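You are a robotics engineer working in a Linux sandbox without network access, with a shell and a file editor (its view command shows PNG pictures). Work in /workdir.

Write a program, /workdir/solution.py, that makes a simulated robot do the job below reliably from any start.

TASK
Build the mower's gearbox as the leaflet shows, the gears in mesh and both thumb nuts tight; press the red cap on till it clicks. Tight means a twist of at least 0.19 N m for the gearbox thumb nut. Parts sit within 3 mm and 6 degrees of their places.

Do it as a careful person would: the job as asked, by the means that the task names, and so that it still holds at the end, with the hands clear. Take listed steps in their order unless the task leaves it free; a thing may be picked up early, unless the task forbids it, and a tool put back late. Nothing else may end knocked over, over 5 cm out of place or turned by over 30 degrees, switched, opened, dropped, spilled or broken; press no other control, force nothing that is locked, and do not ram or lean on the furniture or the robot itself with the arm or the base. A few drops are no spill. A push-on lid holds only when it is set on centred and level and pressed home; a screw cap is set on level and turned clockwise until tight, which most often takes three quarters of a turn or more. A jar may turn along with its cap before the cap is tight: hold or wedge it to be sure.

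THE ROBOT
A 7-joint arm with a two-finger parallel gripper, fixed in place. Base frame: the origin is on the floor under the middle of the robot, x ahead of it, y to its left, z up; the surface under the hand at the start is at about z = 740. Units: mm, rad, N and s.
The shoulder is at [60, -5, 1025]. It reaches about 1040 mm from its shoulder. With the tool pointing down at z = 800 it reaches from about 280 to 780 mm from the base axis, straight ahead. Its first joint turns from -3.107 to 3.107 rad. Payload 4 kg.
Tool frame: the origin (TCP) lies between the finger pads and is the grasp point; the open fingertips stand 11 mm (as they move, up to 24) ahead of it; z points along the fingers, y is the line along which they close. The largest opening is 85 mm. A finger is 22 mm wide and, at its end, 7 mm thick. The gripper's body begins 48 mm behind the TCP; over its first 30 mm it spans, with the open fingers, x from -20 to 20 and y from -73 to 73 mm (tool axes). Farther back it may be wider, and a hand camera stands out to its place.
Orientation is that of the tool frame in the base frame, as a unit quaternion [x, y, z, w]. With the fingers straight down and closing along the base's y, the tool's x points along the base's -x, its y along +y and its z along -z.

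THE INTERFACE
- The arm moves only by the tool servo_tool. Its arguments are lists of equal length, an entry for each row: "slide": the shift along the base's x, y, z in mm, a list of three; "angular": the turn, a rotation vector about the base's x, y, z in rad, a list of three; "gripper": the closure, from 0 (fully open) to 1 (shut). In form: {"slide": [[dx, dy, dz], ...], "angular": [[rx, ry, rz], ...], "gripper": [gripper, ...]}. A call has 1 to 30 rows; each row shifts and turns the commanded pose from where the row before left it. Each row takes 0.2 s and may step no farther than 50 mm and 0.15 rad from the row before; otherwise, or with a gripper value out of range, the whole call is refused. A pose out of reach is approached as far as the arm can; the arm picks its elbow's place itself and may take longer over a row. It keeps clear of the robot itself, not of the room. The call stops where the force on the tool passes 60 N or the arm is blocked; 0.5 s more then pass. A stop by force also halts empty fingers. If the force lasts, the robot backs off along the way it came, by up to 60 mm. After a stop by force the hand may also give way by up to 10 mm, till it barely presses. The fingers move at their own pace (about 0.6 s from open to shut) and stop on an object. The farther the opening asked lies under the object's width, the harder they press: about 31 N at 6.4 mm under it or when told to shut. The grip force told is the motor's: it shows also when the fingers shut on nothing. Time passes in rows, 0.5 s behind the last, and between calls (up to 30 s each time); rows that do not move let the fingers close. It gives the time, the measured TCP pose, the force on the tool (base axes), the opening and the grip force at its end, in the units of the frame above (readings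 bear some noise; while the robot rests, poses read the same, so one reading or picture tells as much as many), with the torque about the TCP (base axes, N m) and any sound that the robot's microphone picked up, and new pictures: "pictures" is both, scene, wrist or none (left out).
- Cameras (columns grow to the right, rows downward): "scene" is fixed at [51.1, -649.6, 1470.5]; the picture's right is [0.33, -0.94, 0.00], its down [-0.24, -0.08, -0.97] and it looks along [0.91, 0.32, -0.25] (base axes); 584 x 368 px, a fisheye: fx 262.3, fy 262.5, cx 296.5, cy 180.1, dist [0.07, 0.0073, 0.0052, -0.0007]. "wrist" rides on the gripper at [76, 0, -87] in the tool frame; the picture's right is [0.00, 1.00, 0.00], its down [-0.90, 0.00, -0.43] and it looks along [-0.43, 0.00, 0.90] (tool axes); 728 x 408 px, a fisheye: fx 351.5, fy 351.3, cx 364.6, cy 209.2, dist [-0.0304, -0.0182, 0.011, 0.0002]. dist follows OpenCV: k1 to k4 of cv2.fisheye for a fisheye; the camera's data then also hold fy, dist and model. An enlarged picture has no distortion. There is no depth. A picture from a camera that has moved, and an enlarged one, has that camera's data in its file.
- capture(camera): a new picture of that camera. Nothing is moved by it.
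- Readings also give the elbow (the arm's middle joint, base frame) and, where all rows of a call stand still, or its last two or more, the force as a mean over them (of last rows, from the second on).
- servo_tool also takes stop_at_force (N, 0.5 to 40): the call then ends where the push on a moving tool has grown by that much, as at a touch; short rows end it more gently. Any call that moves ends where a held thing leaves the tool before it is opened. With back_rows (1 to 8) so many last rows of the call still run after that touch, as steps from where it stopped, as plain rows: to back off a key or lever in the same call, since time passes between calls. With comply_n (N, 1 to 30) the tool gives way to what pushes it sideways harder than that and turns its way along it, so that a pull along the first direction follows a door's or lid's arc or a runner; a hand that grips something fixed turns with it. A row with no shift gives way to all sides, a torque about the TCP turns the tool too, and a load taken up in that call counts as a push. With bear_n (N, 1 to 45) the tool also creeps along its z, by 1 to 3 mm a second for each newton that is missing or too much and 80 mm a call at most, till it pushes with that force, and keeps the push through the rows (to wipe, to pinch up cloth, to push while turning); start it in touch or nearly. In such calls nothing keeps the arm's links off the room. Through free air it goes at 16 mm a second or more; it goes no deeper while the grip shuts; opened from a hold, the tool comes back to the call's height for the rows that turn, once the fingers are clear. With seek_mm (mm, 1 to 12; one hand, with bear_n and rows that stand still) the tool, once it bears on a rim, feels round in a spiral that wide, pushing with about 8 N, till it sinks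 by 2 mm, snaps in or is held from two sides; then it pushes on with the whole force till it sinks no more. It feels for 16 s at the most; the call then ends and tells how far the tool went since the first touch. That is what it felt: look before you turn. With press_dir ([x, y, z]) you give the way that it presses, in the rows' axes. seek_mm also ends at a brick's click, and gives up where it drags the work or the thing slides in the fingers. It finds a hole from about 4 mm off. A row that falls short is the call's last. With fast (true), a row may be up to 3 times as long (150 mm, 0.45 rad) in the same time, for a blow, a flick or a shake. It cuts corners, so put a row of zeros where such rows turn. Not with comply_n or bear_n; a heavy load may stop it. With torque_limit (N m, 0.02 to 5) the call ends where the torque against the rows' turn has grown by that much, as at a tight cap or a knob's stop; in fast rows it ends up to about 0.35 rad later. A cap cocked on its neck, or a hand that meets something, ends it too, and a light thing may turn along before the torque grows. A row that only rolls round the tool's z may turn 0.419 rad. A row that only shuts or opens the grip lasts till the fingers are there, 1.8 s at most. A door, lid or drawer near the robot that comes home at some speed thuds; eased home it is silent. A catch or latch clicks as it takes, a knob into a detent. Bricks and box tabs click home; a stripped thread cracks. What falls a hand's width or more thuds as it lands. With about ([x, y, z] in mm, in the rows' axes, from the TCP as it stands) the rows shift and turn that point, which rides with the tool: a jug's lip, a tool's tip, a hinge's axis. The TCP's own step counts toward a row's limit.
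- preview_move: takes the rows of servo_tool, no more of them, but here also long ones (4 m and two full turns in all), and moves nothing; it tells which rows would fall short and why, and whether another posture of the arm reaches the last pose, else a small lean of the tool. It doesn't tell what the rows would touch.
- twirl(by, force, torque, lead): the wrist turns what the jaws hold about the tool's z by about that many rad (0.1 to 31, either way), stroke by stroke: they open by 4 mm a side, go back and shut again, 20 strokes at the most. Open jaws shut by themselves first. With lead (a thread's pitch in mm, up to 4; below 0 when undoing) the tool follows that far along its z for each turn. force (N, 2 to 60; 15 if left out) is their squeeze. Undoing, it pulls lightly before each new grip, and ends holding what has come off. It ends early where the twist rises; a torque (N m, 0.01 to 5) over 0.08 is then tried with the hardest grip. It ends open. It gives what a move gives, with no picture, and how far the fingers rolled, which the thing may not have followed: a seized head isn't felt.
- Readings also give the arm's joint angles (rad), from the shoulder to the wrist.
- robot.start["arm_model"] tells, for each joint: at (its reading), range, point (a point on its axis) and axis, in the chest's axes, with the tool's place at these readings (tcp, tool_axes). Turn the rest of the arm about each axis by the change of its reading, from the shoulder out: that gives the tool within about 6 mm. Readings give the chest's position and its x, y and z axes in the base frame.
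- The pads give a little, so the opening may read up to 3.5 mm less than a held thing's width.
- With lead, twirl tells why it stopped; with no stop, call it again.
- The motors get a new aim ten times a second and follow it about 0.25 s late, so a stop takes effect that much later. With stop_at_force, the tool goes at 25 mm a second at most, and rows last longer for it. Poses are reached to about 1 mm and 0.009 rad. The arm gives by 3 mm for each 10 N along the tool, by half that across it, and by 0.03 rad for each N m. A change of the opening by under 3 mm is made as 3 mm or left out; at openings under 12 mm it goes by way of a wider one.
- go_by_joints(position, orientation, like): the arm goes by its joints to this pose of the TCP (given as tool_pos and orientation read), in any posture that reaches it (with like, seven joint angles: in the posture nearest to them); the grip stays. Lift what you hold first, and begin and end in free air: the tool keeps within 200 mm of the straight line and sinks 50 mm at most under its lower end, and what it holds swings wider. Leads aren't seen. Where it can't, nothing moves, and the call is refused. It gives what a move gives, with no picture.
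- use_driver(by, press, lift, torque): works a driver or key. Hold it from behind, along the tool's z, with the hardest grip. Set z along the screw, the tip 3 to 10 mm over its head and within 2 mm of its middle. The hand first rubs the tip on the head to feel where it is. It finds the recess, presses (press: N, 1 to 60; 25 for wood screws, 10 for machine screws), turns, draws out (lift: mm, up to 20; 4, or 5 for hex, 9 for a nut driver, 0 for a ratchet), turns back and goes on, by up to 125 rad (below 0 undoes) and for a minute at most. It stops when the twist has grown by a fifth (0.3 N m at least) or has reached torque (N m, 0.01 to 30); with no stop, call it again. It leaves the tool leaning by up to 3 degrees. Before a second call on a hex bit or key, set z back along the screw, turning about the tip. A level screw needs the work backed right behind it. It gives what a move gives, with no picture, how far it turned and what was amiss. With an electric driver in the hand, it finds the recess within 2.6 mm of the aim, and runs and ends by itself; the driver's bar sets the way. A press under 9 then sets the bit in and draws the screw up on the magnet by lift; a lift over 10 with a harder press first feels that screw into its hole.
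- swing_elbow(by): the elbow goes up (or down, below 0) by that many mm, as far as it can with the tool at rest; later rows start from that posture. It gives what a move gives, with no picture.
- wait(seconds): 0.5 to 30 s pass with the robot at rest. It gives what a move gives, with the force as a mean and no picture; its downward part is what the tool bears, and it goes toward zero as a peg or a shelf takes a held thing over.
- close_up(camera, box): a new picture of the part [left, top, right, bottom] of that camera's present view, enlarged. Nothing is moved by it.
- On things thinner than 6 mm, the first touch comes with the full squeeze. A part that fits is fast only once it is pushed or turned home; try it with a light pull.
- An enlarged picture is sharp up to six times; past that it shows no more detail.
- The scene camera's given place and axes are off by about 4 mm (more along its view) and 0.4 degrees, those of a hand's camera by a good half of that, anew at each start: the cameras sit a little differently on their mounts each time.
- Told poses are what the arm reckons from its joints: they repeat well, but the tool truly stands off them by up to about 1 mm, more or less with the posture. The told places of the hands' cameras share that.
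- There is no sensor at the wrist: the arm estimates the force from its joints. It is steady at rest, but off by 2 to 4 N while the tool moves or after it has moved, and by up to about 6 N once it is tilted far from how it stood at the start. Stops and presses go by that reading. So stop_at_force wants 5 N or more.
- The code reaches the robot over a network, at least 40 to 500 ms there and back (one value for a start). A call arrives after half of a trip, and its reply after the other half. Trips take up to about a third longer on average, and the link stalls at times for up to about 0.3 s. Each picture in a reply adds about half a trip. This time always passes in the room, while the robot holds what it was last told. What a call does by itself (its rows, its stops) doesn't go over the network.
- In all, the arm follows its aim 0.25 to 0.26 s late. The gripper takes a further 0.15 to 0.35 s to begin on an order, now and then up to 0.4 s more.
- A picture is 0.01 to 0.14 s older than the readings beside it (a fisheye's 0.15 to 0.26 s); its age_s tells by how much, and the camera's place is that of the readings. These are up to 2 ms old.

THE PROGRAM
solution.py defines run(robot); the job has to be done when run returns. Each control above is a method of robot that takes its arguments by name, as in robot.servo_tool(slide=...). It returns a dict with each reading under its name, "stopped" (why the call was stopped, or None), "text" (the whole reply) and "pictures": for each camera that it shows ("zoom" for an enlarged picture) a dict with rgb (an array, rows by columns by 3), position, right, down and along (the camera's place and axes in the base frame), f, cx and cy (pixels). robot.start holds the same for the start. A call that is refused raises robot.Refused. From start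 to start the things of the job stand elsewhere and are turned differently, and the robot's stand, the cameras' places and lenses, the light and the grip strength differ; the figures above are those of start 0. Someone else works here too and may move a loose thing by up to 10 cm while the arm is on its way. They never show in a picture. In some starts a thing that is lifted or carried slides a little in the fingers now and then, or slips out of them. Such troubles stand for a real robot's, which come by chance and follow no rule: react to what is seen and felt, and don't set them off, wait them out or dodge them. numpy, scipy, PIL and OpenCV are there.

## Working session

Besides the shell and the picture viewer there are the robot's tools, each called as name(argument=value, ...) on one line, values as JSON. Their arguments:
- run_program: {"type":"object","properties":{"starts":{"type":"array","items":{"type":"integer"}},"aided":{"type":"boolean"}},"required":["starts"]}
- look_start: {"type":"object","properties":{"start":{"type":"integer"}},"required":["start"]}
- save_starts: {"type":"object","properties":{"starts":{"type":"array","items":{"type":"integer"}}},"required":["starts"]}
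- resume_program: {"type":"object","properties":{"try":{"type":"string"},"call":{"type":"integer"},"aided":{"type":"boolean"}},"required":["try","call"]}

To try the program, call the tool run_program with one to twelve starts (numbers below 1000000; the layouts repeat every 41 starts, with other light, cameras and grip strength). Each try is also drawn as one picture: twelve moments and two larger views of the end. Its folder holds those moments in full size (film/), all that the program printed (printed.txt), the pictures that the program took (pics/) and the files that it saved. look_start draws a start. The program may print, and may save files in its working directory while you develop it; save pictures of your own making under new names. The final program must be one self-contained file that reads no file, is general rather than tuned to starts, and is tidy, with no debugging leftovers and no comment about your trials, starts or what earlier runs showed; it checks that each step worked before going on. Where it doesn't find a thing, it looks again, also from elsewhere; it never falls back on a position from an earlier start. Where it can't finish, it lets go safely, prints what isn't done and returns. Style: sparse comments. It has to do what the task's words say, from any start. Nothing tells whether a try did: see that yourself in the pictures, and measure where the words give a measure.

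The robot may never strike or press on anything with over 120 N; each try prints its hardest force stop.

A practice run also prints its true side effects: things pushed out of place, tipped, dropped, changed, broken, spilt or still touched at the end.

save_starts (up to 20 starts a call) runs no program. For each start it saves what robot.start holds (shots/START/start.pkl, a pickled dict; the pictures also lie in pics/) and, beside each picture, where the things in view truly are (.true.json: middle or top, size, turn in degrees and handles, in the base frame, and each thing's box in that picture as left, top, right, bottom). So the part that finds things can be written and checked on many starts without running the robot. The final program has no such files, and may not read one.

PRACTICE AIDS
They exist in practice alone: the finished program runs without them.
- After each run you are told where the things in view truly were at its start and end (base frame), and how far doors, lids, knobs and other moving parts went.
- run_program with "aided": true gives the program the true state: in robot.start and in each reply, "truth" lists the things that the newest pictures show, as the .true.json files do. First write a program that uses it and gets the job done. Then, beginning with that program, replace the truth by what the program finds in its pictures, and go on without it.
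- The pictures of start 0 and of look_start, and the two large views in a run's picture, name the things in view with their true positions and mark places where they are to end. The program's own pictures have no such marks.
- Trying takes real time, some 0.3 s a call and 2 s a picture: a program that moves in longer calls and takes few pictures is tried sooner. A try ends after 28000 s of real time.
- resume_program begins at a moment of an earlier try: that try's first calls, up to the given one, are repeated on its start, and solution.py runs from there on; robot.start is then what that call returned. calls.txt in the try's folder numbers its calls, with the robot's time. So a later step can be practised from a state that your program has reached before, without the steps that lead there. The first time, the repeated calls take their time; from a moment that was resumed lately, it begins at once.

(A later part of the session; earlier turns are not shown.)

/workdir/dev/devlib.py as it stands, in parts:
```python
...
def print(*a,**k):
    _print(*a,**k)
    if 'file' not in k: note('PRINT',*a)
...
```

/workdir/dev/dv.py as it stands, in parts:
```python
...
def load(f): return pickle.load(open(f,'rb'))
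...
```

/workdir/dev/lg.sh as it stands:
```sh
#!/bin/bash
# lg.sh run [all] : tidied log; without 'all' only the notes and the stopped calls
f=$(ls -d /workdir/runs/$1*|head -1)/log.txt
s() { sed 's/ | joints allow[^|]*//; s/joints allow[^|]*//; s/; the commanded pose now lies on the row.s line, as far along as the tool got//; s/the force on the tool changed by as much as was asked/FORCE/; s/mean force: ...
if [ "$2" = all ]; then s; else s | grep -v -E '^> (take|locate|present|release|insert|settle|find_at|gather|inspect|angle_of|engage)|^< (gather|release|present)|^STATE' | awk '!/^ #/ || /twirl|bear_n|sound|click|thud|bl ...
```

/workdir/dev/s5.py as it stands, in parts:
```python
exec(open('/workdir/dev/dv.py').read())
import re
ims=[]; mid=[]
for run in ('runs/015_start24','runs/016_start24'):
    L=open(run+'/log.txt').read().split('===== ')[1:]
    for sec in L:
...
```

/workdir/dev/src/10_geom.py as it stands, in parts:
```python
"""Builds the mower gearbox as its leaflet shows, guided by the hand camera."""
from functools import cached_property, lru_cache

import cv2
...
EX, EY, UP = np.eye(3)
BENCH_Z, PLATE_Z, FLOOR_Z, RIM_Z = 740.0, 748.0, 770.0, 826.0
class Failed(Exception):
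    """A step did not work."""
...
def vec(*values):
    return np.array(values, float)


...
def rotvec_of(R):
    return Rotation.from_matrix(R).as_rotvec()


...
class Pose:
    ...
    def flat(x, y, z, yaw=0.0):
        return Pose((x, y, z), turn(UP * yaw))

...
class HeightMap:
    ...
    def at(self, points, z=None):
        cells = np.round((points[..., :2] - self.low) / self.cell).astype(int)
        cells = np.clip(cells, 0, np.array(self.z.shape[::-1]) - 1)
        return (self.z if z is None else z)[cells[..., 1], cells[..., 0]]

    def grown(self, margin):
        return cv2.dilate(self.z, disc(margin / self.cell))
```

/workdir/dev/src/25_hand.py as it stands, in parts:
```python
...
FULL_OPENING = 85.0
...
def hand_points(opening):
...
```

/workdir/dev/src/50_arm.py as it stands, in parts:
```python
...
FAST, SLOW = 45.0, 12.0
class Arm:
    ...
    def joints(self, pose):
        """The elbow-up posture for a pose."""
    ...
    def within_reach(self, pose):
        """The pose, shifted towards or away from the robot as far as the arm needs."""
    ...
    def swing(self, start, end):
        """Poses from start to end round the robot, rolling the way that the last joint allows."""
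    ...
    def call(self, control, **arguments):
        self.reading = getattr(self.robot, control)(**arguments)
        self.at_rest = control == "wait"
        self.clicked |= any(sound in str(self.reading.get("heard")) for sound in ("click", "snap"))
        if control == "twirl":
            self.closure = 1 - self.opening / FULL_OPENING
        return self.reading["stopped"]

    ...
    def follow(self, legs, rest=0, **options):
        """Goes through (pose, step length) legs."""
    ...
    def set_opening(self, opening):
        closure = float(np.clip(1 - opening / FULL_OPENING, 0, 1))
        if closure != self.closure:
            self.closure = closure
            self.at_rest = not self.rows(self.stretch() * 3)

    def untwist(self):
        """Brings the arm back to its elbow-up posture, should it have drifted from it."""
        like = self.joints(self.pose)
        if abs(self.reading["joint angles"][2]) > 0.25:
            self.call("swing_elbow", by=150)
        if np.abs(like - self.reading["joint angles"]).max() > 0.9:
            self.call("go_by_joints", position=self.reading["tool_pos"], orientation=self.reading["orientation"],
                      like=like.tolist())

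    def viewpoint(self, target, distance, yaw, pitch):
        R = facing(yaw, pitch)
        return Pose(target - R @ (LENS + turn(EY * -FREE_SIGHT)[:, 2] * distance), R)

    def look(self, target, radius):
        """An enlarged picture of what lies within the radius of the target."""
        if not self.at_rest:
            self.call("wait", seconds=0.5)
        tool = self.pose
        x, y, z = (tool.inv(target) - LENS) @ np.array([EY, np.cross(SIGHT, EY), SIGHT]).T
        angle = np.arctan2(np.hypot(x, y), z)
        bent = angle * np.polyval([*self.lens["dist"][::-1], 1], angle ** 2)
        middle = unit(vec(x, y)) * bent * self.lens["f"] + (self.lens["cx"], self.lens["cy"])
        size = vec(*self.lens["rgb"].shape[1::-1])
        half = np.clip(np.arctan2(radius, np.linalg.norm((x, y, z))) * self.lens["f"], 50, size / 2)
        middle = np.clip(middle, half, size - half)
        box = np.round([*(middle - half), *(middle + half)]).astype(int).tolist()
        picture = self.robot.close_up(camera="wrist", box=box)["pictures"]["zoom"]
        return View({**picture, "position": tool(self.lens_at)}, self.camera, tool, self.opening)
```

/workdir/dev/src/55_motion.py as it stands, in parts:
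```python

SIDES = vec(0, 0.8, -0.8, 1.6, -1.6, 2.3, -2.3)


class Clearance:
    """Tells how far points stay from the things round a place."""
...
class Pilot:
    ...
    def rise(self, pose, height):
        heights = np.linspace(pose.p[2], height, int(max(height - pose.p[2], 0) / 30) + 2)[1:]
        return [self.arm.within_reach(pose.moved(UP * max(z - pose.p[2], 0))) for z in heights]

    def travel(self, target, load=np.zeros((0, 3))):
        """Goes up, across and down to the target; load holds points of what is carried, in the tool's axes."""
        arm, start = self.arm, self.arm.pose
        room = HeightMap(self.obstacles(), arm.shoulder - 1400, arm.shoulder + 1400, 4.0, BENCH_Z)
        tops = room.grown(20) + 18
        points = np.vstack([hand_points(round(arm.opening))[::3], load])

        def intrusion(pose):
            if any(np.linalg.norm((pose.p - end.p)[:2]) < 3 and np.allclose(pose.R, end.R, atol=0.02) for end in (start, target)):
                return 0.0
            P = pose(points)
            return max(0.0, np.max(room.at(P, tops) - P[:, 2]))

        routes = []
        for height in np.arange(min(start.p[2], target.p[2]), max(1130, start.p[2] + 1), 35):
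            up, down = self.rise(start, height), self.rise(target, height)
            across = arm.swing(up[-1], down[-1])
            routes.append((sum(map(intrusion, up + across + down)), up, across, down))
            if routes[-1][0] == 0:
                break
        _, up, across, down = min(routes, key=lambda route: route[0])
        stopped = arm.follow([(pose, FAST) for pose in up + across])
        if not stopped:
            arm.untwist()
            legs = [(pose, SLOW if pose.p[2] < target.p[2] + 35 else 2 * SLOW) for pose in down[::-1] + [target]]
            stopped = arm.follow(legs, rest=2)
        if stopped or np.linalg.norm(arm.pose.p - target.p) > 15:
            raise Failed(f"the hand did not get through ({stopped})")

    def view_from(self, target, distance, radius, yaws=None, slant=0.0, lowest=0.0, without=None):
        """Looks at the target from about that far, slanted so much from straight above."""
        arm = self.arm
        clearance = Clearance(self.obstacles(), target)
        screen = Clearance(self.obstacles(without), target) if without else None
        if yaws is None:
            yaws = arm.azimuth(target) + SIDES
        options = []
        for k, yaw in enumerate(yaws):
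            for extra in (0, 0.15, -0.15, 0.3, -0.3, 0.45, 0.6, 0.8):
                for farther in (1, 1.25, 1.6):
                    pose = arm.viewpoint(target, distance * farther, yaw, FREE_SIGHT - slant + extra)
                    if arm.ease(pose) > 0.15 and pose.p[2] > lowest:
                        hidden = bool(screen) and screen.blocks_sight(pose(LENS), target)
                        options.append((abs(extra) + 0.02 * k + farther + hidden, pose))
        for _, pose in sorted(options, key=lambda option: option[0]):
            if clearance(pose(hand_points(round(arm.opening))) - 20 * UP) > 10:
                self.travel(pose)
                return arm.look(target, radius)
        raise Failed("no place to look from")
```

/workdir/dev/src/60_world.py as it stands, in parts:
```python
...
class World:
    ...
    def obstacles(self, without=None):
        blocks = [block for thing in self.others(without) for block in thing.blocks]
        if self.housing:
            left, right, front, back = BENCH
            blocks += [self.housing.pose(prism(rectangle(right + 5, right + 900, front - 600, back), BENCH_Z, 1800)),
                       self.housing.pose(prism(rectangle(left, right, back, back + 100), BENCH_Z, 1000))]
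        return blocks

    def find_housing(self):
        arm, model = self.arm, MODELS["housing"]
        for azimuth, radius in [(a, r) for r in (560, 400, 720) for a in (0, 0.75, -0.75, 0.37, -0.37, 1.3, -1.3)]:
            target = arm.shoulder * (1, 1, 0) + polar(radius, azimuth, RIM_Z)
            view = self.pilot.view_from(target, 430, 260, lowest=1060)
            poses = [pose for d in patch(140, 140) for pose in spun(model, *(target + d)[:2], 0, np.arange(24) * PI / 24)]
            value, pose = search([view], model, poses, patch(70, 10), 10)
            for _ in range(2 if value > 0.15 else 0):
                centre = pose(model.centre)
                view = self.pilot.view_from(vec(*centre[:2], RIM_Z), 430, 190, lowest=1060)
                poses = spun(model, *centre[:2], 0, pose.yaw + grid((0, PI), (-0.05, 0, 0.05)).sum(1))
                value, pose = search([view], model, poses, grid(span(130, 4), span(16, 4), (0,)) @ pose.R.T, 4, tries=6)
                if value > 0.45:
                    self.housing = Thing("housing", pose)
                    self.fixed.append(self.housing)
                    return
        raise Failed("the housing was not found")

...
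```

```bash
cd /workdir && grep -h twirl runs/020_start*/log.txt | sed 's/ | joints allow[^|]*//' | cut -c1-330 | sed 's/{.by/{by/; s/.force.: 20, .torque.: 0.33, .lead.: 1.25//' | head -60
```

```text
  #571 t1205 twirl {by': 6, } -> [-47.1   0.3 882.2] F [-0.7, 1.5, -0.4] T [-0.12, -0.02, 0.22] w 38.8 0.2 mean force: [-0.65, 1.54, -0.38] | fingers rolled: 6.004 | strokes: 4
  #580 t1281 twirl {by': 15, } -> [-46.9   0.1 880.9] F [-1.2, 1.0, 0.2] T [-0.03, -0.02, 0.19] w 38.8 0.2 mean force: [-1.13, 1.0, 0.19] | fingers rolled: 14.835 | strokes: 6
  #598 t1396 twirl {by': 15, } -> [-46.7   0.3 876.2] F [-0.3, 2.4, 0.5] T [-0.04, 0.0, 0.26] w 38.8 0.0 mean force: [-0.39, 2.26, 0.5] | fingers rolled: 14.835 | strokes: 6
  #609 t1433 twirl {by': 15, } -> [-57.  -12.1 906.7] F [-0.7, 1.8, 0.8] T [0.15, -0.14, 0.21] w 0.0 17.8 mean force: [-0.66, 1.81, 0.82] | fingers rolled: 0.0 | strokes: 0 | stopped: the jaws are shut, and hold nothing
  #619 t1479 twirl {by': 15, } -> [-46.8  -0.2 876.1] F [0.4, 1.7, 0.6] T [0.05, 0.14, 0.21] w 38.8 0.1 mean force: [0.47, 1.91, 0.43] | fingers rolled: 1.571 | strokes: 3 | stopped: it turns too hard, or the strokes slip, at about 0.32 N m
  #630 t1514 twirl {by': 15, } -> [-47.9  -2.7 919.3] F [0.0, 0.6, 0.1] T [0.19, 0.0, 0.22] w 0.0 18.0 mean force: [0.05, 0.57, 0.26] | fingers rolled: 0.0 | strokes: 0 | stopped: the jaws are shut, and hold nothing
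  #640 t1555 twirl {by': 15, } -> [-46.8   0.3 877.2] F [0.3, 1.7, 0.3] T [0.13, 0.07, 0.25] w 38.8 0.1 mean force: [0.39, 1.83, 0.13] | fingers rolled: 0.297 | strokes: 2 | stopped: the twist at the wrist rose to the torque asked for
  #641 t1616 twirl {by': 15, } -> [-46.7   0.1 878.1] F [-0.3, 1.4, -0.7] T [-0.06, -0.01, 0.22] w 38.8 0.0 mean force: [-0.23, 1.34, -0.57] | fingers rolled: 6.109 | strokes: 7 | stopped: the twist at the wrist rose to the torque asked for
  #690 t1752 twirl {by': 6, } -> [247.    0.9 881. ] F [-0.6, 1.5, -0.1] T [-0.12, -0.16, 0.07] w 38.8 0.0 mean force: [-0.46, 1.54, -0.15] | fingers rolled: 6.004 | strokes: 4
  #706 t1844 twirl {by': 15, } -> [247.2   1.2 879.3] F [-0.4, 2.1, -0.2] T [0.01, -0.15, 0.2] w 38.8 0.0 mean force: [-0.32, 1.97, -0.25] | fingers rolled: 14.992 | strokes: 6
  #717 t1879 twirl {by': 15, } -> [244.7  -0.3 928.1] F [1.0, 1.5, 1.3] T [-0.01, -0.12, 0.01] w 0.0 17.7 mean force: [0.82, 1.45, 1.19] | fingers rolled: 0.0 | strokes: 0 | stopped: the jaws are shut, and hold nothing
  #727 t1972 twirl {by': 15, } -> [246.8   0.3 874.3] F [-1.1, 2.6, 0.6] T [-0.13, -0.22, 0.11] w 38.4 0.0 mean force: [-1.04, 2.59, 0.51] | fingers rolled: 14.992 | strokes: 6
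  #737 t2005 twirl {by': 15, } -> [244.4  -0.9 927.1] F [-0.5, 2.0, 1.1] T [-0.07, -0.22, 0.2] w 0.0 17.2 mean force: [-0.44, 1.9, 1.15] | fingers rolled: 0.0 | strokes: 0 | stopped: the jaws are shut, and hold nothing
  #747 t2061 twirl {by': 15, } -> [247.4   0.3 876.5] F [0.2, 2.2, -0.1] T [-0.05, -0.08, 0.16] w 38.8 0.0 mean force: [0.32, 2.22, -0.02] | fingers rolled: 2.007 | strokes: 4 | stopped: the twist at the wrist rose to the torque asked for
  #748 t2104 twirl {by': 15, } -> [247.6   0.7 876.8] F [-0.1, 2.3, -0.1] T [-0.09, -0.16, 0.22] w 38.4 0.1 mean force: [-0.03, 2.4, 0.06] | fingers rolled: 4.887 | strokes: 5 | stopped: the twist at the wrist rose to the torque asked for
  #549 t1282 twirl {by': 6, } -> [-46.1   0.1 881.8] F [-0.6, -1.5, 0.7] T [0.19, 0.09, 0.13] w 38.5 0.1 mean force: [-0.69, -1.54, 0.65] | fingers rolled: 6.004 | strokes: 4
  #558 t1360 twirl {by': 15, } -> [-46.6  -0.4 881.4] F [0.3, -1.4, 2.1] T [0.03, 0.14, 0.02] w 38.5 0.0 mean force: [0.35, -1.55, 2.06] | fingers rolled: 14.486 | strokes: 6
  #573 t1470 twirl {by': 15, } -> [-46.6  -0.3 878.1] F [-0.4, -1.9, 0.5] T [0.22, -0.01, 0.14] w 38.5 0.0 mean force: [-0.46, -2.01, 0.45] | fingers rolled: 14.486 | strokes: 6
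  #584 t1507 twirl {by': 15, } -> [-47.1  -2.6 923.2] F [0.7, -0.8, 0.8] T [0.06, 0.1, -0.01] w 0.0 23.5 mean force: [0.72, -0.89, 0.64] | fingers rolled: 0.0 | strokes: 0 | stopped: the jaws are shut, and hold nothing
  #594 t1567 twirl {by': 15, } -> [-46.3  -0.4 875.6] F [0.0, -2.1, 1.2] T [0.21, 0.02, 0.03] w 38.5 0.2 mean force: [-0.33, -2.03, 1.16] | fingers rolled: 3.037 | strokes: 4 | stopped: the twist at the wrist rose to the torque asked for
  #595 t1579 twirl {by': 15, } -> [-46.1  -0.1 875.7] F [0.6, -1.0, 1.9] T [-0.01, 0.07, 0.11] w 38.5 0.1 mean force: [0.67, -1.17, 1.91] | fingers rolled: 0.035 | strokes: 2 | stopped: the twist at the wrist rose to the torque asked for
  #646 t1730 twirl {by': 6, } -> [247.4   0.  883. ] F [0.3, -1.6, 0.5] T [0.05, 0.02, 0.05] w 38.5 0.0 mean force: [0.24, -1.7, 0.51] | fingers rolled: 6.004 | strokes: 4
  #661 t1824 twirl {by': 15, } -> [247.3  -0.4 879.2] F [0.2, -2.5, 1.6] T [0.22, 0.0, 0.05] w 38.5 0.0 mean force: [0.48, -2.36, 1.31] | fingers rolled: 14.661 | strokes: 6
  #672 t1862 twirl {by': 15, } -> [247.   -1.7 932.1] F [1.9, -1.5, 1.5] T [0.19, 0.32, 0.07] w 0.0 27.1 mean force: [1.95, -1.68, 1.3] | fingers rolled: 0.0 | strokes: 0 | stopped: the jaws are shut, and hold nothing
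  #682 t1958 twirl {by': 15, } -> [247.7  -0.2 875.2] F [0.1, -1.5, 1.4] T [0.08, -0.05, 0.09] w 38.5 0.0 mean force: [0.02, -1.48, 1.52] | fingers rolled: 14.661 | strokes: 6
  #693 t1996 twirl {by': 15, } -> [246.   -0.8 930. ] F [0.3, -2.7, 0.3] T [0.29, 0.0, 0.08] w 0.0 24.0 mean force: [0.36, -2.79, 0.32] | fingers rolled: 0.0 | strokes: 0 | stopped: the jaws are shut, and hold nothing
  #703 t2056 twirl {by': 15, } -> [247.2   0.1 877.1] F [-0.6, -0.6, 1.2] T [-0.06, -0.06, 0.08] w 38.5 0.0 mean force: [-0.33, -0.63, 1.14] | fingers rolled: 2.321 | strokes: 4 | stopped: the twist at the wrist rose to the torque asked for
  #704 t2068 twirl {by': 15, } -> [247.2   0.1 877.2] F [1.0, -1.8, 0.7] T [0.12, 0.18, 0.07] w 38.5 0.0 mean force: [0.82, -1.94, 0.81] | fingers rolled: 0.017 | strokes: 2 | stopped: the twist at the wrist rose to the torque asked for
  #548 t1038 twirl {by': 6, } -> [-47.1  -0.3 882.8] F [-0.3, 0.5, 0.5] T [-0.18, -0.14, -0.01] w 38.4 0.1 mean force: [0.21, 0.14, 0.35] | fingers rolled: 6.004 | strokes: 4
  #556 t1111 twirl {by': 15, } -> [-47.6  -0.3 880.9] F [-0.1, 0.9, 1.3] T [-0.36, -0.15, 0.07] w 38.4 0.1 mean force: [-0.15, 0.91, 1.21] | fingers rolled: 14.312 | strokes: 6
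  #566 t1145 twirl {by': 15, } -> [-52.3 -14.5 903.3] F [0.3, 1.2, 0.4] T [-0.29, -0.03, -0.08] w 0.0 32.7 mean force: [0.35, 1.16, 0.41] | fingers rolled: 0.0 | strokes: 0 | stopped: the jaws are shut, and hold nothing
  #576 t1235 twirl {by': 15, } -> [-47.1  -0.1 875.7] F [-0.4, 1.3, -0.9] T [-0.28, -0.27, -0.03] w 38.0 0.1 mean force: [-0.36, 1.29, -0.98] | fingers rolled: 14.312 | strokes: 6
  #587 t1270 twirl {by': 15, } -> [-52.5 -14.  901.2] F [1.1, 1.4, -0.2] T [-0.37, 0.15, -0.02] w 0.0 33.9 mean force: [1.09, 1.4, -0.14] | fingers rolled: 0.0 | strokes: 0 | stopped: the jaws are shut, and hold nothing
  #597 t1325 twirl {by': 15, } -> [-47.4   0.1 876.7] F [-0.4, -0.3, 0.3] T [-0.06, -0.26, -0.07] w 38.4 0.1 mean force: [-0.31, -0.17, 0.29] | fingers rolled: 3.316 | strokes: 4 | stopped: the twist at the wrist rose to the torque asked for
  #598 t1337 twirl {by': 15, } -> [-47.4   0.1 876.8] F [-0.4, 0.8, 0.5] T [-0.24, -0.31, -0.02] w 38.4 0.1 mean force: [-0.38, 0.9, 0.61] | fingers rolled: 0.0 | strokes: 2 | stopped: the twist at the wrist rose to the torque asked for
  #649 t1456 twirl {by': 6, } -> [246.9   0.1 882.5] F [-1.0, -0.7, -1.0] T [0.13, -0.27, 0.03] w 38.4 0.0 mean force: [-1.05, -0.54, -1.07] | fingers rolled: 6.004 | strokes: 4
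  #662 t1539 twirl {by': 15, } -> [246.4   0.2 880.8] F [-1.2, -0.3, 0.5] T [0.06, -0.26, -0.21] w 38.4 0.1 mean force: [-1.18, -0.43, 0.37] | fingers rolled: 14.992 | strokes: 6
  #672 t1571 twirl {by': 15, } -> [244.1  -2.9 925.9] F [0.0, 0.4, 1.6] T [-0.2, -0.14, -0.04] w 0.0 32.6 mean force: [-0.02, 0.34, 1.59] | fingers rolled: 0.0 | strokes: 0 | stopped: the jaws are shut, and hold nothing
  #694 t1684 twirl {by': 15, } -> [246.9   0.3 879.5] F [0.3, 0.2, 1.4] T [-0.09, -0.13, -0.14] w 38.4 0.0 mean force: [0.3, 0.1, 1.44] | fingers rolled: 14.992 | strokes: 6
  #704 t1716 twirl {by': 15, } -> [244.8  -2.  926.1] F [-0.8, -0.1, 0.8] T [0.09, -0.25, -0.07] w 0.0 32.4 mean force: [-0.78, -0.07, 0.82] | fingers rolled: 0.0 | strokes: 0 | stopped: the jaws are shut, and hold nothing
  #714 t1760 twirl {by': 15, } -> [246.4   0.3 878. ] F [-0.3, 0.3, 0.0] T [-0.24, -0.06, 0.06] w 38.4 0.1 mean force: [-0.34, 0.38, -0.16] | fingers rolled: 1.868 | strokes: 3 | stopped: the twist at the wrist rose to the torque asked for
  #715 t1771 twirl {by': 15, } -> [246.6   0.1 878.1] F [-2.0, 0.8, 0.1] T [-0.23, -0.42, 0.04] w 38.4 0.1 mean force: [-1.72, 0.99, 0.0] | fingers rolled: 0.0 | strokes: 2 | stopped: the twist at the wrist rose to the torque asked for
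```

```bash
cd /workdir && python -c "
import pickle
s=pickle.load(open('shots/0/start.pkl','rb')); print(s['arm_model']['range'])
v=pickle.load(open('runs/020_start1/v108.pkl','rb')); print(type(v['truth']), v['truth'] and [t['name'] for t in v['truth']])
"; ls runs/020_start1 | grep -v '^v' | head -40; sed -n '598,612p' runs/020_start1/calls.txt | cut -c1-300; dev/lg.sh 020_start1 all | awk '/#598 /,/#612 /' | cut -c1-300; cat runs/020_start1/printed.txt | tail -5
```

```text
[[-3.05433, 3.05433], [-2.19911, 2.19911], [-3.05433, 3.05433], [0.03491, 2.53073], [-3.05433, 3.05433], [-2.04204, 2.04204], [-3.05433, 3.05433]]
<class 'list'> ['bronze bushing', 'plain shaft', 'dowel pin', 'bronze bushing', 'plain shaft', 'dowel pin', 'short spacer', 'double gear', 'long spacer', 'long spacer', 'double gear', 'short spacer', 'input shaft', 'output shaft', 'bronze gear', 'gearbox cover']
calls.txt
film
film.png
log.txt
pics
printed.txt
solution.py
state_00.pkl
state_01.pkl
state_02.pkl
state_03.pkl
state_04.pkl
state_05.pkl
state_06.pkl
state_07.pkl
state_08.pkl
state_09.pkl
state_10.pkl
state_11.pkl
state_12.pkl
state_13.pkl
state_14.pkl
state_15.pkl
state_16.pkl
state_17.pkl
state_18.pkl
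state_19.pkl
state_20.pkl
598 1396.1 s twirl
599 1398.7 s servo_tool
600 1400.0 s wait
601 1400.4 s close_up
602 1403.0 s servo_tool
603 1404.0 s servo_tool
604 1405.1 s swing_elbow
605 1420.6 s go_by_joints
606 1425.4 s servo_tool
607 1426.8 s servo_tool
608 1430.0 s servo_tool
609 1432.7 s twirl
610 1434.5 s servo_tool
611 1435.8 s wait
612 1436.2 s close_up
 #598 t1396 twirl {'by': 15, 'force': 20, 'torque': 0.33, 'lead': 1.25} -> [-46.7 0.3 876.2] F [-0.3, 2.4, 0.5] w 38.8 0.0 | fingers rolled: 14.835 | strokes: 6
 #599 t1399 9 rows [ 0. 0. 70.] [0. 0. 0.] g0.54 -> [-47. 0.4 947.1] F [0.6, 2.1, -1.5] w 38.8 0.0 
> find_at thumb nut 0.16
 #600 t1400 wait {'seconds': 0.5} -> [-46.9 0.2 946.6] F [0.5, 2.0, -1.7] w 38.8 0.1 
 #601 look v120 [-47. 0. 847.]
< find_at <thumb nut [-46.5 0.4 846. ] tilt 0 trust 0.32> 2s
 #602 t1403 30 rows [ 0.1 0.1 -29.9] [ -0.7 -0.6 -215. ] g0.54 -> [-46.2 -0.8 942.3] F [0.3, 2.0, 0.8] w 38.8 0.1 out of reach, approached as far as the arm can: row 6 (row 6: joint 6, 7 at its end (1 is at the shoulder); short by 1.0 mm and 0.14 rad)
 #603 t1404 2 rows [ 0. 0. -2.1] [ 0. -0. -14.8] g0.54 -> [-46.2 -0.6 941.7] F [0.2, 1.7, 0.9] w 38.8 0.1 out of reach, approached as far as the arm can: row 1 (row 1: joint 6, 7 at its end (1 is at the shoulder); short by 1.0 mm and 0.122 rad)
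 #604 t1405 swing_elbow {'by': 150} -> [-46.2 -0.6 941.7] F [0.3, 1.4, 1.0] w 38.8 0.0 out of reach, approached as far as the arm can: row 1
 #605 t1421 go_by_joints {'position': [468.4, -23.0, 941.7], 'orientation': [0.569, 0.822, -0.001, -0.001], 'like': [-0.05575725632063373, 0.35045775105507015, 0.0, 1.7854967892325389, 0.0007808931846559899, 1.0083892543366144, 1.9859698091485656]} -> [-46.6 -0.7 941.5] F [-0.8, 1.2, 0.1] w 38.8 0.0
 #606 t1425 23 rows [ 1. 0.4 -26.9] [ 0.3 -0.1 159.6] g0.54 -> [-47.5 -2.4 919. ] F [0.4, 0.4, 1.4] w 38.8 0.0 out of reach, approached as far as the arm can: row 18 (row 18: joint 6, 7 at its end (1 is at the shoulder); short by 2.0 mm and 0.14 rad)
 #607 t1427 3 rows [0. 0. 0.] [0. 0. 0.] g0.55 -> [-47.8 -2.5 919. ] F [0.2, 0.1, 1.5] w 38.8 0.0 
 #608 t1430 12 rows [ 2.8 -0.8 -44.4] [-0.1 0.2 25.8] g0.55 {'stop_at_force': 8} -> [-57.1 -12.1 906.6] F [-0.8, 1.9, 1.0] w 38.8 0.1 
 #609 t1433 twirl {'by': 15, 'force': 20, 'torque': 0.33, 'lead': 1.25} -> [-57. -12.1 906.7] F [-0.7, 1.8, 0.8] w 0.0 17.8 | fingers rolled: 0.0 | strokes: 0 | stopped: the jaws are shut, and hold nothing
 #610 t1434 9 rows [ 0. 0. 70.] [0. 0. 0.] g1.00 -> [-58.2 -14.1 936.9] F [-0.8, 1.9, -0.5] w 0.0 17.2 out of reach, approached as far as the arm can: row 5 (row 5: joint 6, 7 at its end (1 is at the shoulder); short by 9.0 mm and 0.0 rad)
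> find_at thumb nut 0.16
 #611 t1436 wait {'seconds': 0.5} -> [-58.2 -14.1 936.7] F [-0.8, 2.0, -0.6] w 0.0 17.7 
 #612 look v121 [-47. 0. 847.]
Trouble: the short spacer is no longer where it was.
The gearbox is built.
calls 818 views 153 real 1245
```

```bash
cd /workdir && cp -r dev/src dev/src_v1 && python - <<'EOF'
import re
def sub(path, old, new, count=1):
    s=open(path).read()
    assert s.count(old)>=1, (path, old[:60])
    assert count!=1 or s.count(old)==1, ('ambiguous', path, old[:60])
    open(path,'w').write(s.replace(old,new))

# ---- arm
p='dev/src/50_arm.py'
s=open(p).read()
a=s.index('    def untwist(self):'); b=s.index('    def viewpoint(')
s=s[:a]+'''    def is_at(self, pose, tolerance):
        return (np.linalg.norm(self.pose.p - pose.p) < tolerance
                and np.linalg.norm(rotvec_of(self.pose.R @ pose.R.T)) < 0.06)

'''+s[b:]
open(p,'w').write(s)

# ---- motion
p='dev/src/55_motion.py'
s=open(p).read()
a=s.index('    def travel(self'); b=s.index('    def view_from(')
s=s[:a]+'''    def untwist(self):
        """Brings the arm back to its elbow-up posture; tells whether the hand had to leave its place for that."""
        arm = self.arm
        if abs(arm.reading["joint angles"][2]) > 0.25:
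            arm.call("swing_elbow", by=150)
        if np.abs(arm.joints(arm.pose) - arm.reading["joint angles"]).max() < 0.9:
            return False
        arm.follow([(pose, FAST) for pose in self.rise(arm.pose, SAFE_Z)])
        roll = arm.joints(arm.pose)[6]
        pose = arm.within_reach(arm.pose @ Pose.flat(0, 0, 0, np.clip(roll, -2.4, 2.4) - roll))
        with suppress(arm.robot.Refused):
            arm.call("go_by_joints", position=pose.p.tolist(), orientation=Rotation.from_matrix(pose.R).as_quat().tolist(),
                     like=arm.joints(pose).tolist())
        return True

    def route(self, target, load):
        """The lowest clear way to the target: the poses up and across, and those down."""
        arm, start = self.arm, self.arm.pose
        room = HeightMap(self.obstacles(), arm.shoulder - 1400, arm.shoulder + 1400, 4.0, BENCH_Z)
        tops = room.grown(20) + 18
        points = np.vstack([hand_points(round(arm.opening))[::3], load])

        def intrusion(pose):
            if any(np.linalg.norm((pose.p - end.p)[:2]) < 3 and np.allclose(pose.R, end.R, atol=0.02) for end in (start, target)):
                return 0.0
            P = pose(points)
            return max(0.0, np.max(room.at(P, tops) - P[:, 2]))

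        routes = []
        for height in np.arange(min(start.p[2], target.p[2]), max(1130, start.p[2] + 1), 35):
            up, down = self.rise(start, height), self.rise(target, height)
            across = arm.swing(up[-1], down[-1])
            routes.append((sum(map(intrusion, up + across + down)), up + across, down[::-1] + [target]))
            if routes[-1][0] == 0:
                break
        return min(routes, key=lambda route: route[0])[1:]

    def travel(self, target, load=np.zeros((0, 3))):
        """Goes up, across and down to the target; load holds points of what is carried, in the tool's axes."""
        arm = self.arm
        self.untwist()
        for _ in range(3):
            across, down = self.route(target, load)
            stopped = arm.follow([(pose, FAST) for pose in across])
            if not stopped and not self.untwist() and arm.is_at(across[-1], 15):
                stopped = arm.follow([(pose, SLOW if pose.p[2] < target.p[2] + 35 else 2 * SLOW) for pose in down], rest=2)
                if not stopped and arm.is_at(target, 8):
                    return
            if stopped:
                break
        raise Failed(f"the hand did not get through ({stopped or 'out of reach'})")

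'''+s[b:]
s=s.replace('''SIDES = vec(0, 0.8, -0.8, 1.6, -1.6, 2.3, -2.3)
''','''SIDES = vec(0, 0.8, -0.8, 1.6, -1.6, 2.3, -2.3)
SAFE_Z = 1060.0
''')
s=s.replace('''        arm = self.arm
        clearance = Clearance(self.obstacles(), target)
''','''        arm = self.arm
        arm.set_opening(FULL_OPENING)
        clearance = Clearance(self.obstacles(), target)
''')
s=s.replace("for farther in (1, 1.25, 1.6):","for farther in (1, 1.25, 1.6, 2.2, 3):")
s=s.replace("pose(hand_points(round(arm.opening))) - 20 * UP","pose(hand_points(FULL_OPENING)) - 20 * UP")
open(p,'w').write(s)
sub('dev/src/10_geom.py','from functools import cached_property, lru_cache\n','import re\nfrom contextlib import suppress\nfrom functools import cached_property, lru_cache\n')
s=open('dev/src/60_world.py').read().replace('lowest=1060','lowest=SAFE_Z'); open('dev/src/60_world.py','w').write(s)
EOF
dev/lg.sh 020_start0 | tail -42 | cut -c1-220; cat dev/dv.py
```

```text
< make_room False <dowel pin [183.4 85.1 743.4] tilt 88 trust 0.49> true [184.8 85.7 748. ] tilt 70 z [738.0, 758.0] yaw 174 0s
< inspect v148 <dowel pin [183.5 85.1 743.4] tilt 88 trust 0.48> true [184.8 85.7 748. ] tilt 70 z [738.0, 758.0] yaw 174 3s
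> put_aside <dowel pin [183.5 85.1 743.4] tilt 88 trust 0.48> Site
< put_aside False <dowel pin [183.5 85.1 743.4] tilt 88 trust 0.48> true [184.8 85.7 748. ] tilt 70 z [738.0, 758.0] yaw 174 2s
> make_room [571.69 354.52 743.37] <dowel pin [183.5 85.1 743.4] tilt 88 trust 0.48>
< make_room False <dowel pin [183.5 85.1 743.4] tilt 88 trust 0.48> true [184.8 85.7 748. ] tilt 70 z [738.0, 758.0] yaw 174 0s
< inspect v149 <dowel pin [183.5 85.2 743.3] tilt 88 trust 0.48> true [184.8 85.7 748. ] tilt 70 z [738.0, 758.0] yaw 174 2s
> put_aside <dowel pin [183.5 85.2 743.3] tilt 88 trust 0.48> Site
< put_aside False <dowel pin [183.5 85.2 743.3] tilt 88 trust 0.48> true [184.8 85.7 748. ] tilt 70 z [738.0, 758.0] yaw 174 2s
> make_room [571.79 354.52 743.35] <dowel pin [183.5 85.2 743.3] tilt 88 trust 0.48>
< make_room False <dowel pin [183.5 85.2 743.3] tilt 88 trust 0.48> true [184.8 85.7 748. ] tilt 70 z [738.0, 758.0] yaw 174 0s
! fetch Failed('there is no way to take the dowel pin')
PRINT Trouble: there is no way to take the dowel pin.
> fetch dowel pin <P [195. 60.9 815. ]> 0.75
< inspect v150 <dowel pin [183.4 85.1 743.3] tilt 87 trust 0.47> true [184.8 85.7 748. ] tilt 70 z [738.0, 758.0] yaw 174 2s
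> put_aside <dowel pin [183.4 85.1 743.3] tilt 87 trust 0.47> Site
< put_aside False <dowel pin [183.4 85.1 743.3] tilt 87 trust 0.47> true [184.8 85.7 748. ] tilt 70 z [738.0, 758.0] yaw 174 2s
> make_room [571.66 354.55 743.33] <dowel pin [183.4 85.1 743.3] tilt 87 trust 0.47>
< make_room False <dowel pin [183.4 85.1 743.3] tilt 87 trust 0.47> true [184.8 85.7 748. ] tilt 70 z [738.0, 758.0] yaw 174 0s
< inspect v151 <dowel pin [183.5 84.9 743.3] tilt 87 trust 0.48> true [184.8 85.7 748. ] tilt 70 z [738.0, 758.0] yaw 174 2s
> put_aside <dowel pin [183.5 84.9 743.3] tilt 87 trust 0.48> Site
< put_aside False <dowel pin [183.5 84.9 743.3] tilt 87 trust 0.48> true [184.8 85.7 748. ] tilt 70 z [738.0, 758.0] yaw 174 2s
> make_room [571.54 354.35 743.32] <dowel pin [183.5 84.9 743.3] tilt 87 trust 0.48>
< make_room False <dowel pin [183.5 84.9 743.3] tilt 87 trust 0.48> true [184.8 85.7 748. ] tilt 70 z [738.0, 758.0] yaw 174 0s
< inspect v152 <dowel pin [183.4 84.8 743.3] tilt 87 trust 0.45> true [184.8 85.7 748. ] tilt 70 z [738.0, 758.0] yaw 174 3s
> put_aside <dowel pin [183.4 84.8 743.3] tilt 87 trust 0.45> Site
< put_aside False <dowel pin [183.4 84.8 743.3] tilt 87 trust 0.45> true [184.8 85.7 748. ] tilt 70 z [738.0, 758.0] yaw 174 2s
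> make_room [571.45 354.33 743.27] <dowel pin [183.4 84.8 743.3] tilt 87 trust 0.45>
< make_room False <dowel pin [183.4 84.8 743.3] tilt 87 trust 0.45> true [184.8 85.7 748. ] tilt 70 z [738.0, 758.0] yaw 174 0s
< inspect v153 <dowel pin [183.8 85. 743.3] tilt 87 trust 0.47> true [184.8 85.7 748. ] tilt 70 z [738.0, 758.0] yaw 174 3s
> put_aside <dowel pin [183.8 85. 743.3] tilt 87 trust 0.47> Site
< put_aside False <dowel pin [183.8 85. 743.3] tilt 87 trust 0.47> true [184.8 85.7 748. ] tilt 70 z [738.0, 758.0] yaw 174 2s
> make_room [571.83 354.27 743.26] <dowel pin [183.8 85. 743.3] tilt 87 trust 0.47>
< make_room False <dowel pin [183.8 85. 743.3] tilt 87 trust 0.47> true [184.8 85.7 748. ] tilt 70 z [738.0, 758.0] yaw 174 0s
< inspect v154 <dowel pin [183.5 84.8 743.2] tilt 87 trust 0.45> true [184.8 85.7 748. ] tilt 70 z [738.0, 758.0] yaw 174 2s
> put_aside <dowel pin [183.5 84.8 743.2] tilt 87 trust 0.45> Site
< put_aside False <dowel pin [183.5 84.8 743.2] tilt 87 trust 0.45> true [184.8 85.7 748. ] tilt 70 z [738.0, 758.0] yaw 174 2s
> make_room [571.5 354.33 743.24] <dowel pin [183.5 84.8 743.2] tilt 87 trust 0.45>
< make_room False <dowel pin [183.5 84.8 743.2] tilt 87 trust 0.45> true [184.8 85.7 748. ] tilt 70 z [738.0, 758.0] yaw 174 0s
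! fetch Failed('there is no way to take the dowel pin')
PRINT Trouble: there is no way to take the dowel pin.
PRINT Stopped: the dowel pin could not be fitted. Not fitted: dowel pin, plain shaft, plain shaft, output shaft, input shaft, short spacer, long spacer, double gear, double gear, bronze gear, long spacer, short spacer, c
import glob,pickle,sys,time
for _f in sorted(glob.glob('/workdir/dev/src/*.py')): exec(compile(open(_f).read(),_f,'exec'))
np.set_printoptions(precision=2,suppress=True,linewidth=170)
def load(f): return pickle.load(open(f,'rb'))
def draw(view,P,col=(0,255,0),im=None,r=1):
    if im is None: im=np.ascontiguousarray((255*(view.rgb[:,:,::-1]/255)**0.8).astype(np.uint8))
    for u in view.project(P):
        if np.abs(u).max()<5000: cv2.circle(im,(int(u[0]*16),int(u[1]*16)),int(r*16),col,-1,cv2.LINE_AA,4)
    return im
def montage(ims,n,sz,out='/workdir/dev/a.png'):
    ims=[cv2.resize(i,(sz,int(sz*i.shape[0]/i.shape[1])),interpolation=cv2.INTER_AREA) for i in ims]
    while len(ims)%n: ims.append(ims[0]*0)
    cv2.imwrite(out,np.vstack([np.hstack(ims[i:i+n]) for i in range(0,len(ims),n)]))

def oldview(f,cam):
    d=load(f); return View(d['pic'],cam,Pose(d['pos'],Rotation.from_quat(d['quat']).as_matrix()),d['w'])
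def newview(f,cam):
    d=load(f+'.pkl'); p,R=d['told']
    v=View(dict(rgb=cv2.imread(f+'.png')[:,:,::-1],position=p,right=R[:,0],down=R[:,1],along=R[:,2],f=d['f'],cx=d['middle'][0],cy=d['middle'][1]),cam,Pose(*d['tool']),d['opening'])
    v.truth=d.get('truth'); return v
NAMES={'bronze bushing':'bushing','belt pulley':'pulley','gearbox thumb nut':'thumb nut','gearbox cover':'cover'}
class FakeArm:
    def __init__(s): s.camera=Camera()
def world_of(s):
    arm=Arm.__new__(Arm); arm.shoulder=np.array(s['shoulder']); arm.camera=Camera(); arm.camera.mount(np.array(s['error'])); arm.camera.cast=np.array(s['cast'],np.float32); arm.camera.bench=s['bench']
    w=World(arm); f=lambda L:[Thing(k,Pose(p,np.array(R)),t) for k,p,R,t,i in L]
    w.fixed=f(s['fixed']); w.loose=f(s['loose']); w.housing=w.fixed[0]; return w
def views_of(run,w,ids):
    V=[]
    for i in ids: V.append(newview('%s/v%03d'%(run,i),w.arm.camera)); V[-1].name=i
    return V
def crop(v,c,half,im=None,size=240):
    u=v.project(c).astype(int); h=int(half*v.scale(c)); im=draw(v,c[:0].reshape(0,3)) if im is None else im
    im=cv2.copyMakeBorder(im,h+400,h+400,h+400,h+400,0); return cv2.resize(im[u[1]+400:u[1]+400+2*h,u[0]+400:u[0]+400+2*h],(size,size),interpolation=cv2.INTER_CUBIC)
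def overlay(v,thing,others=(),col=(0,255,0),im=None,r=.6):
    P,T=visible_edges(thing.model,others)(v,thing.pose); return draw(v,thing.pose(P),col,im,r)
```

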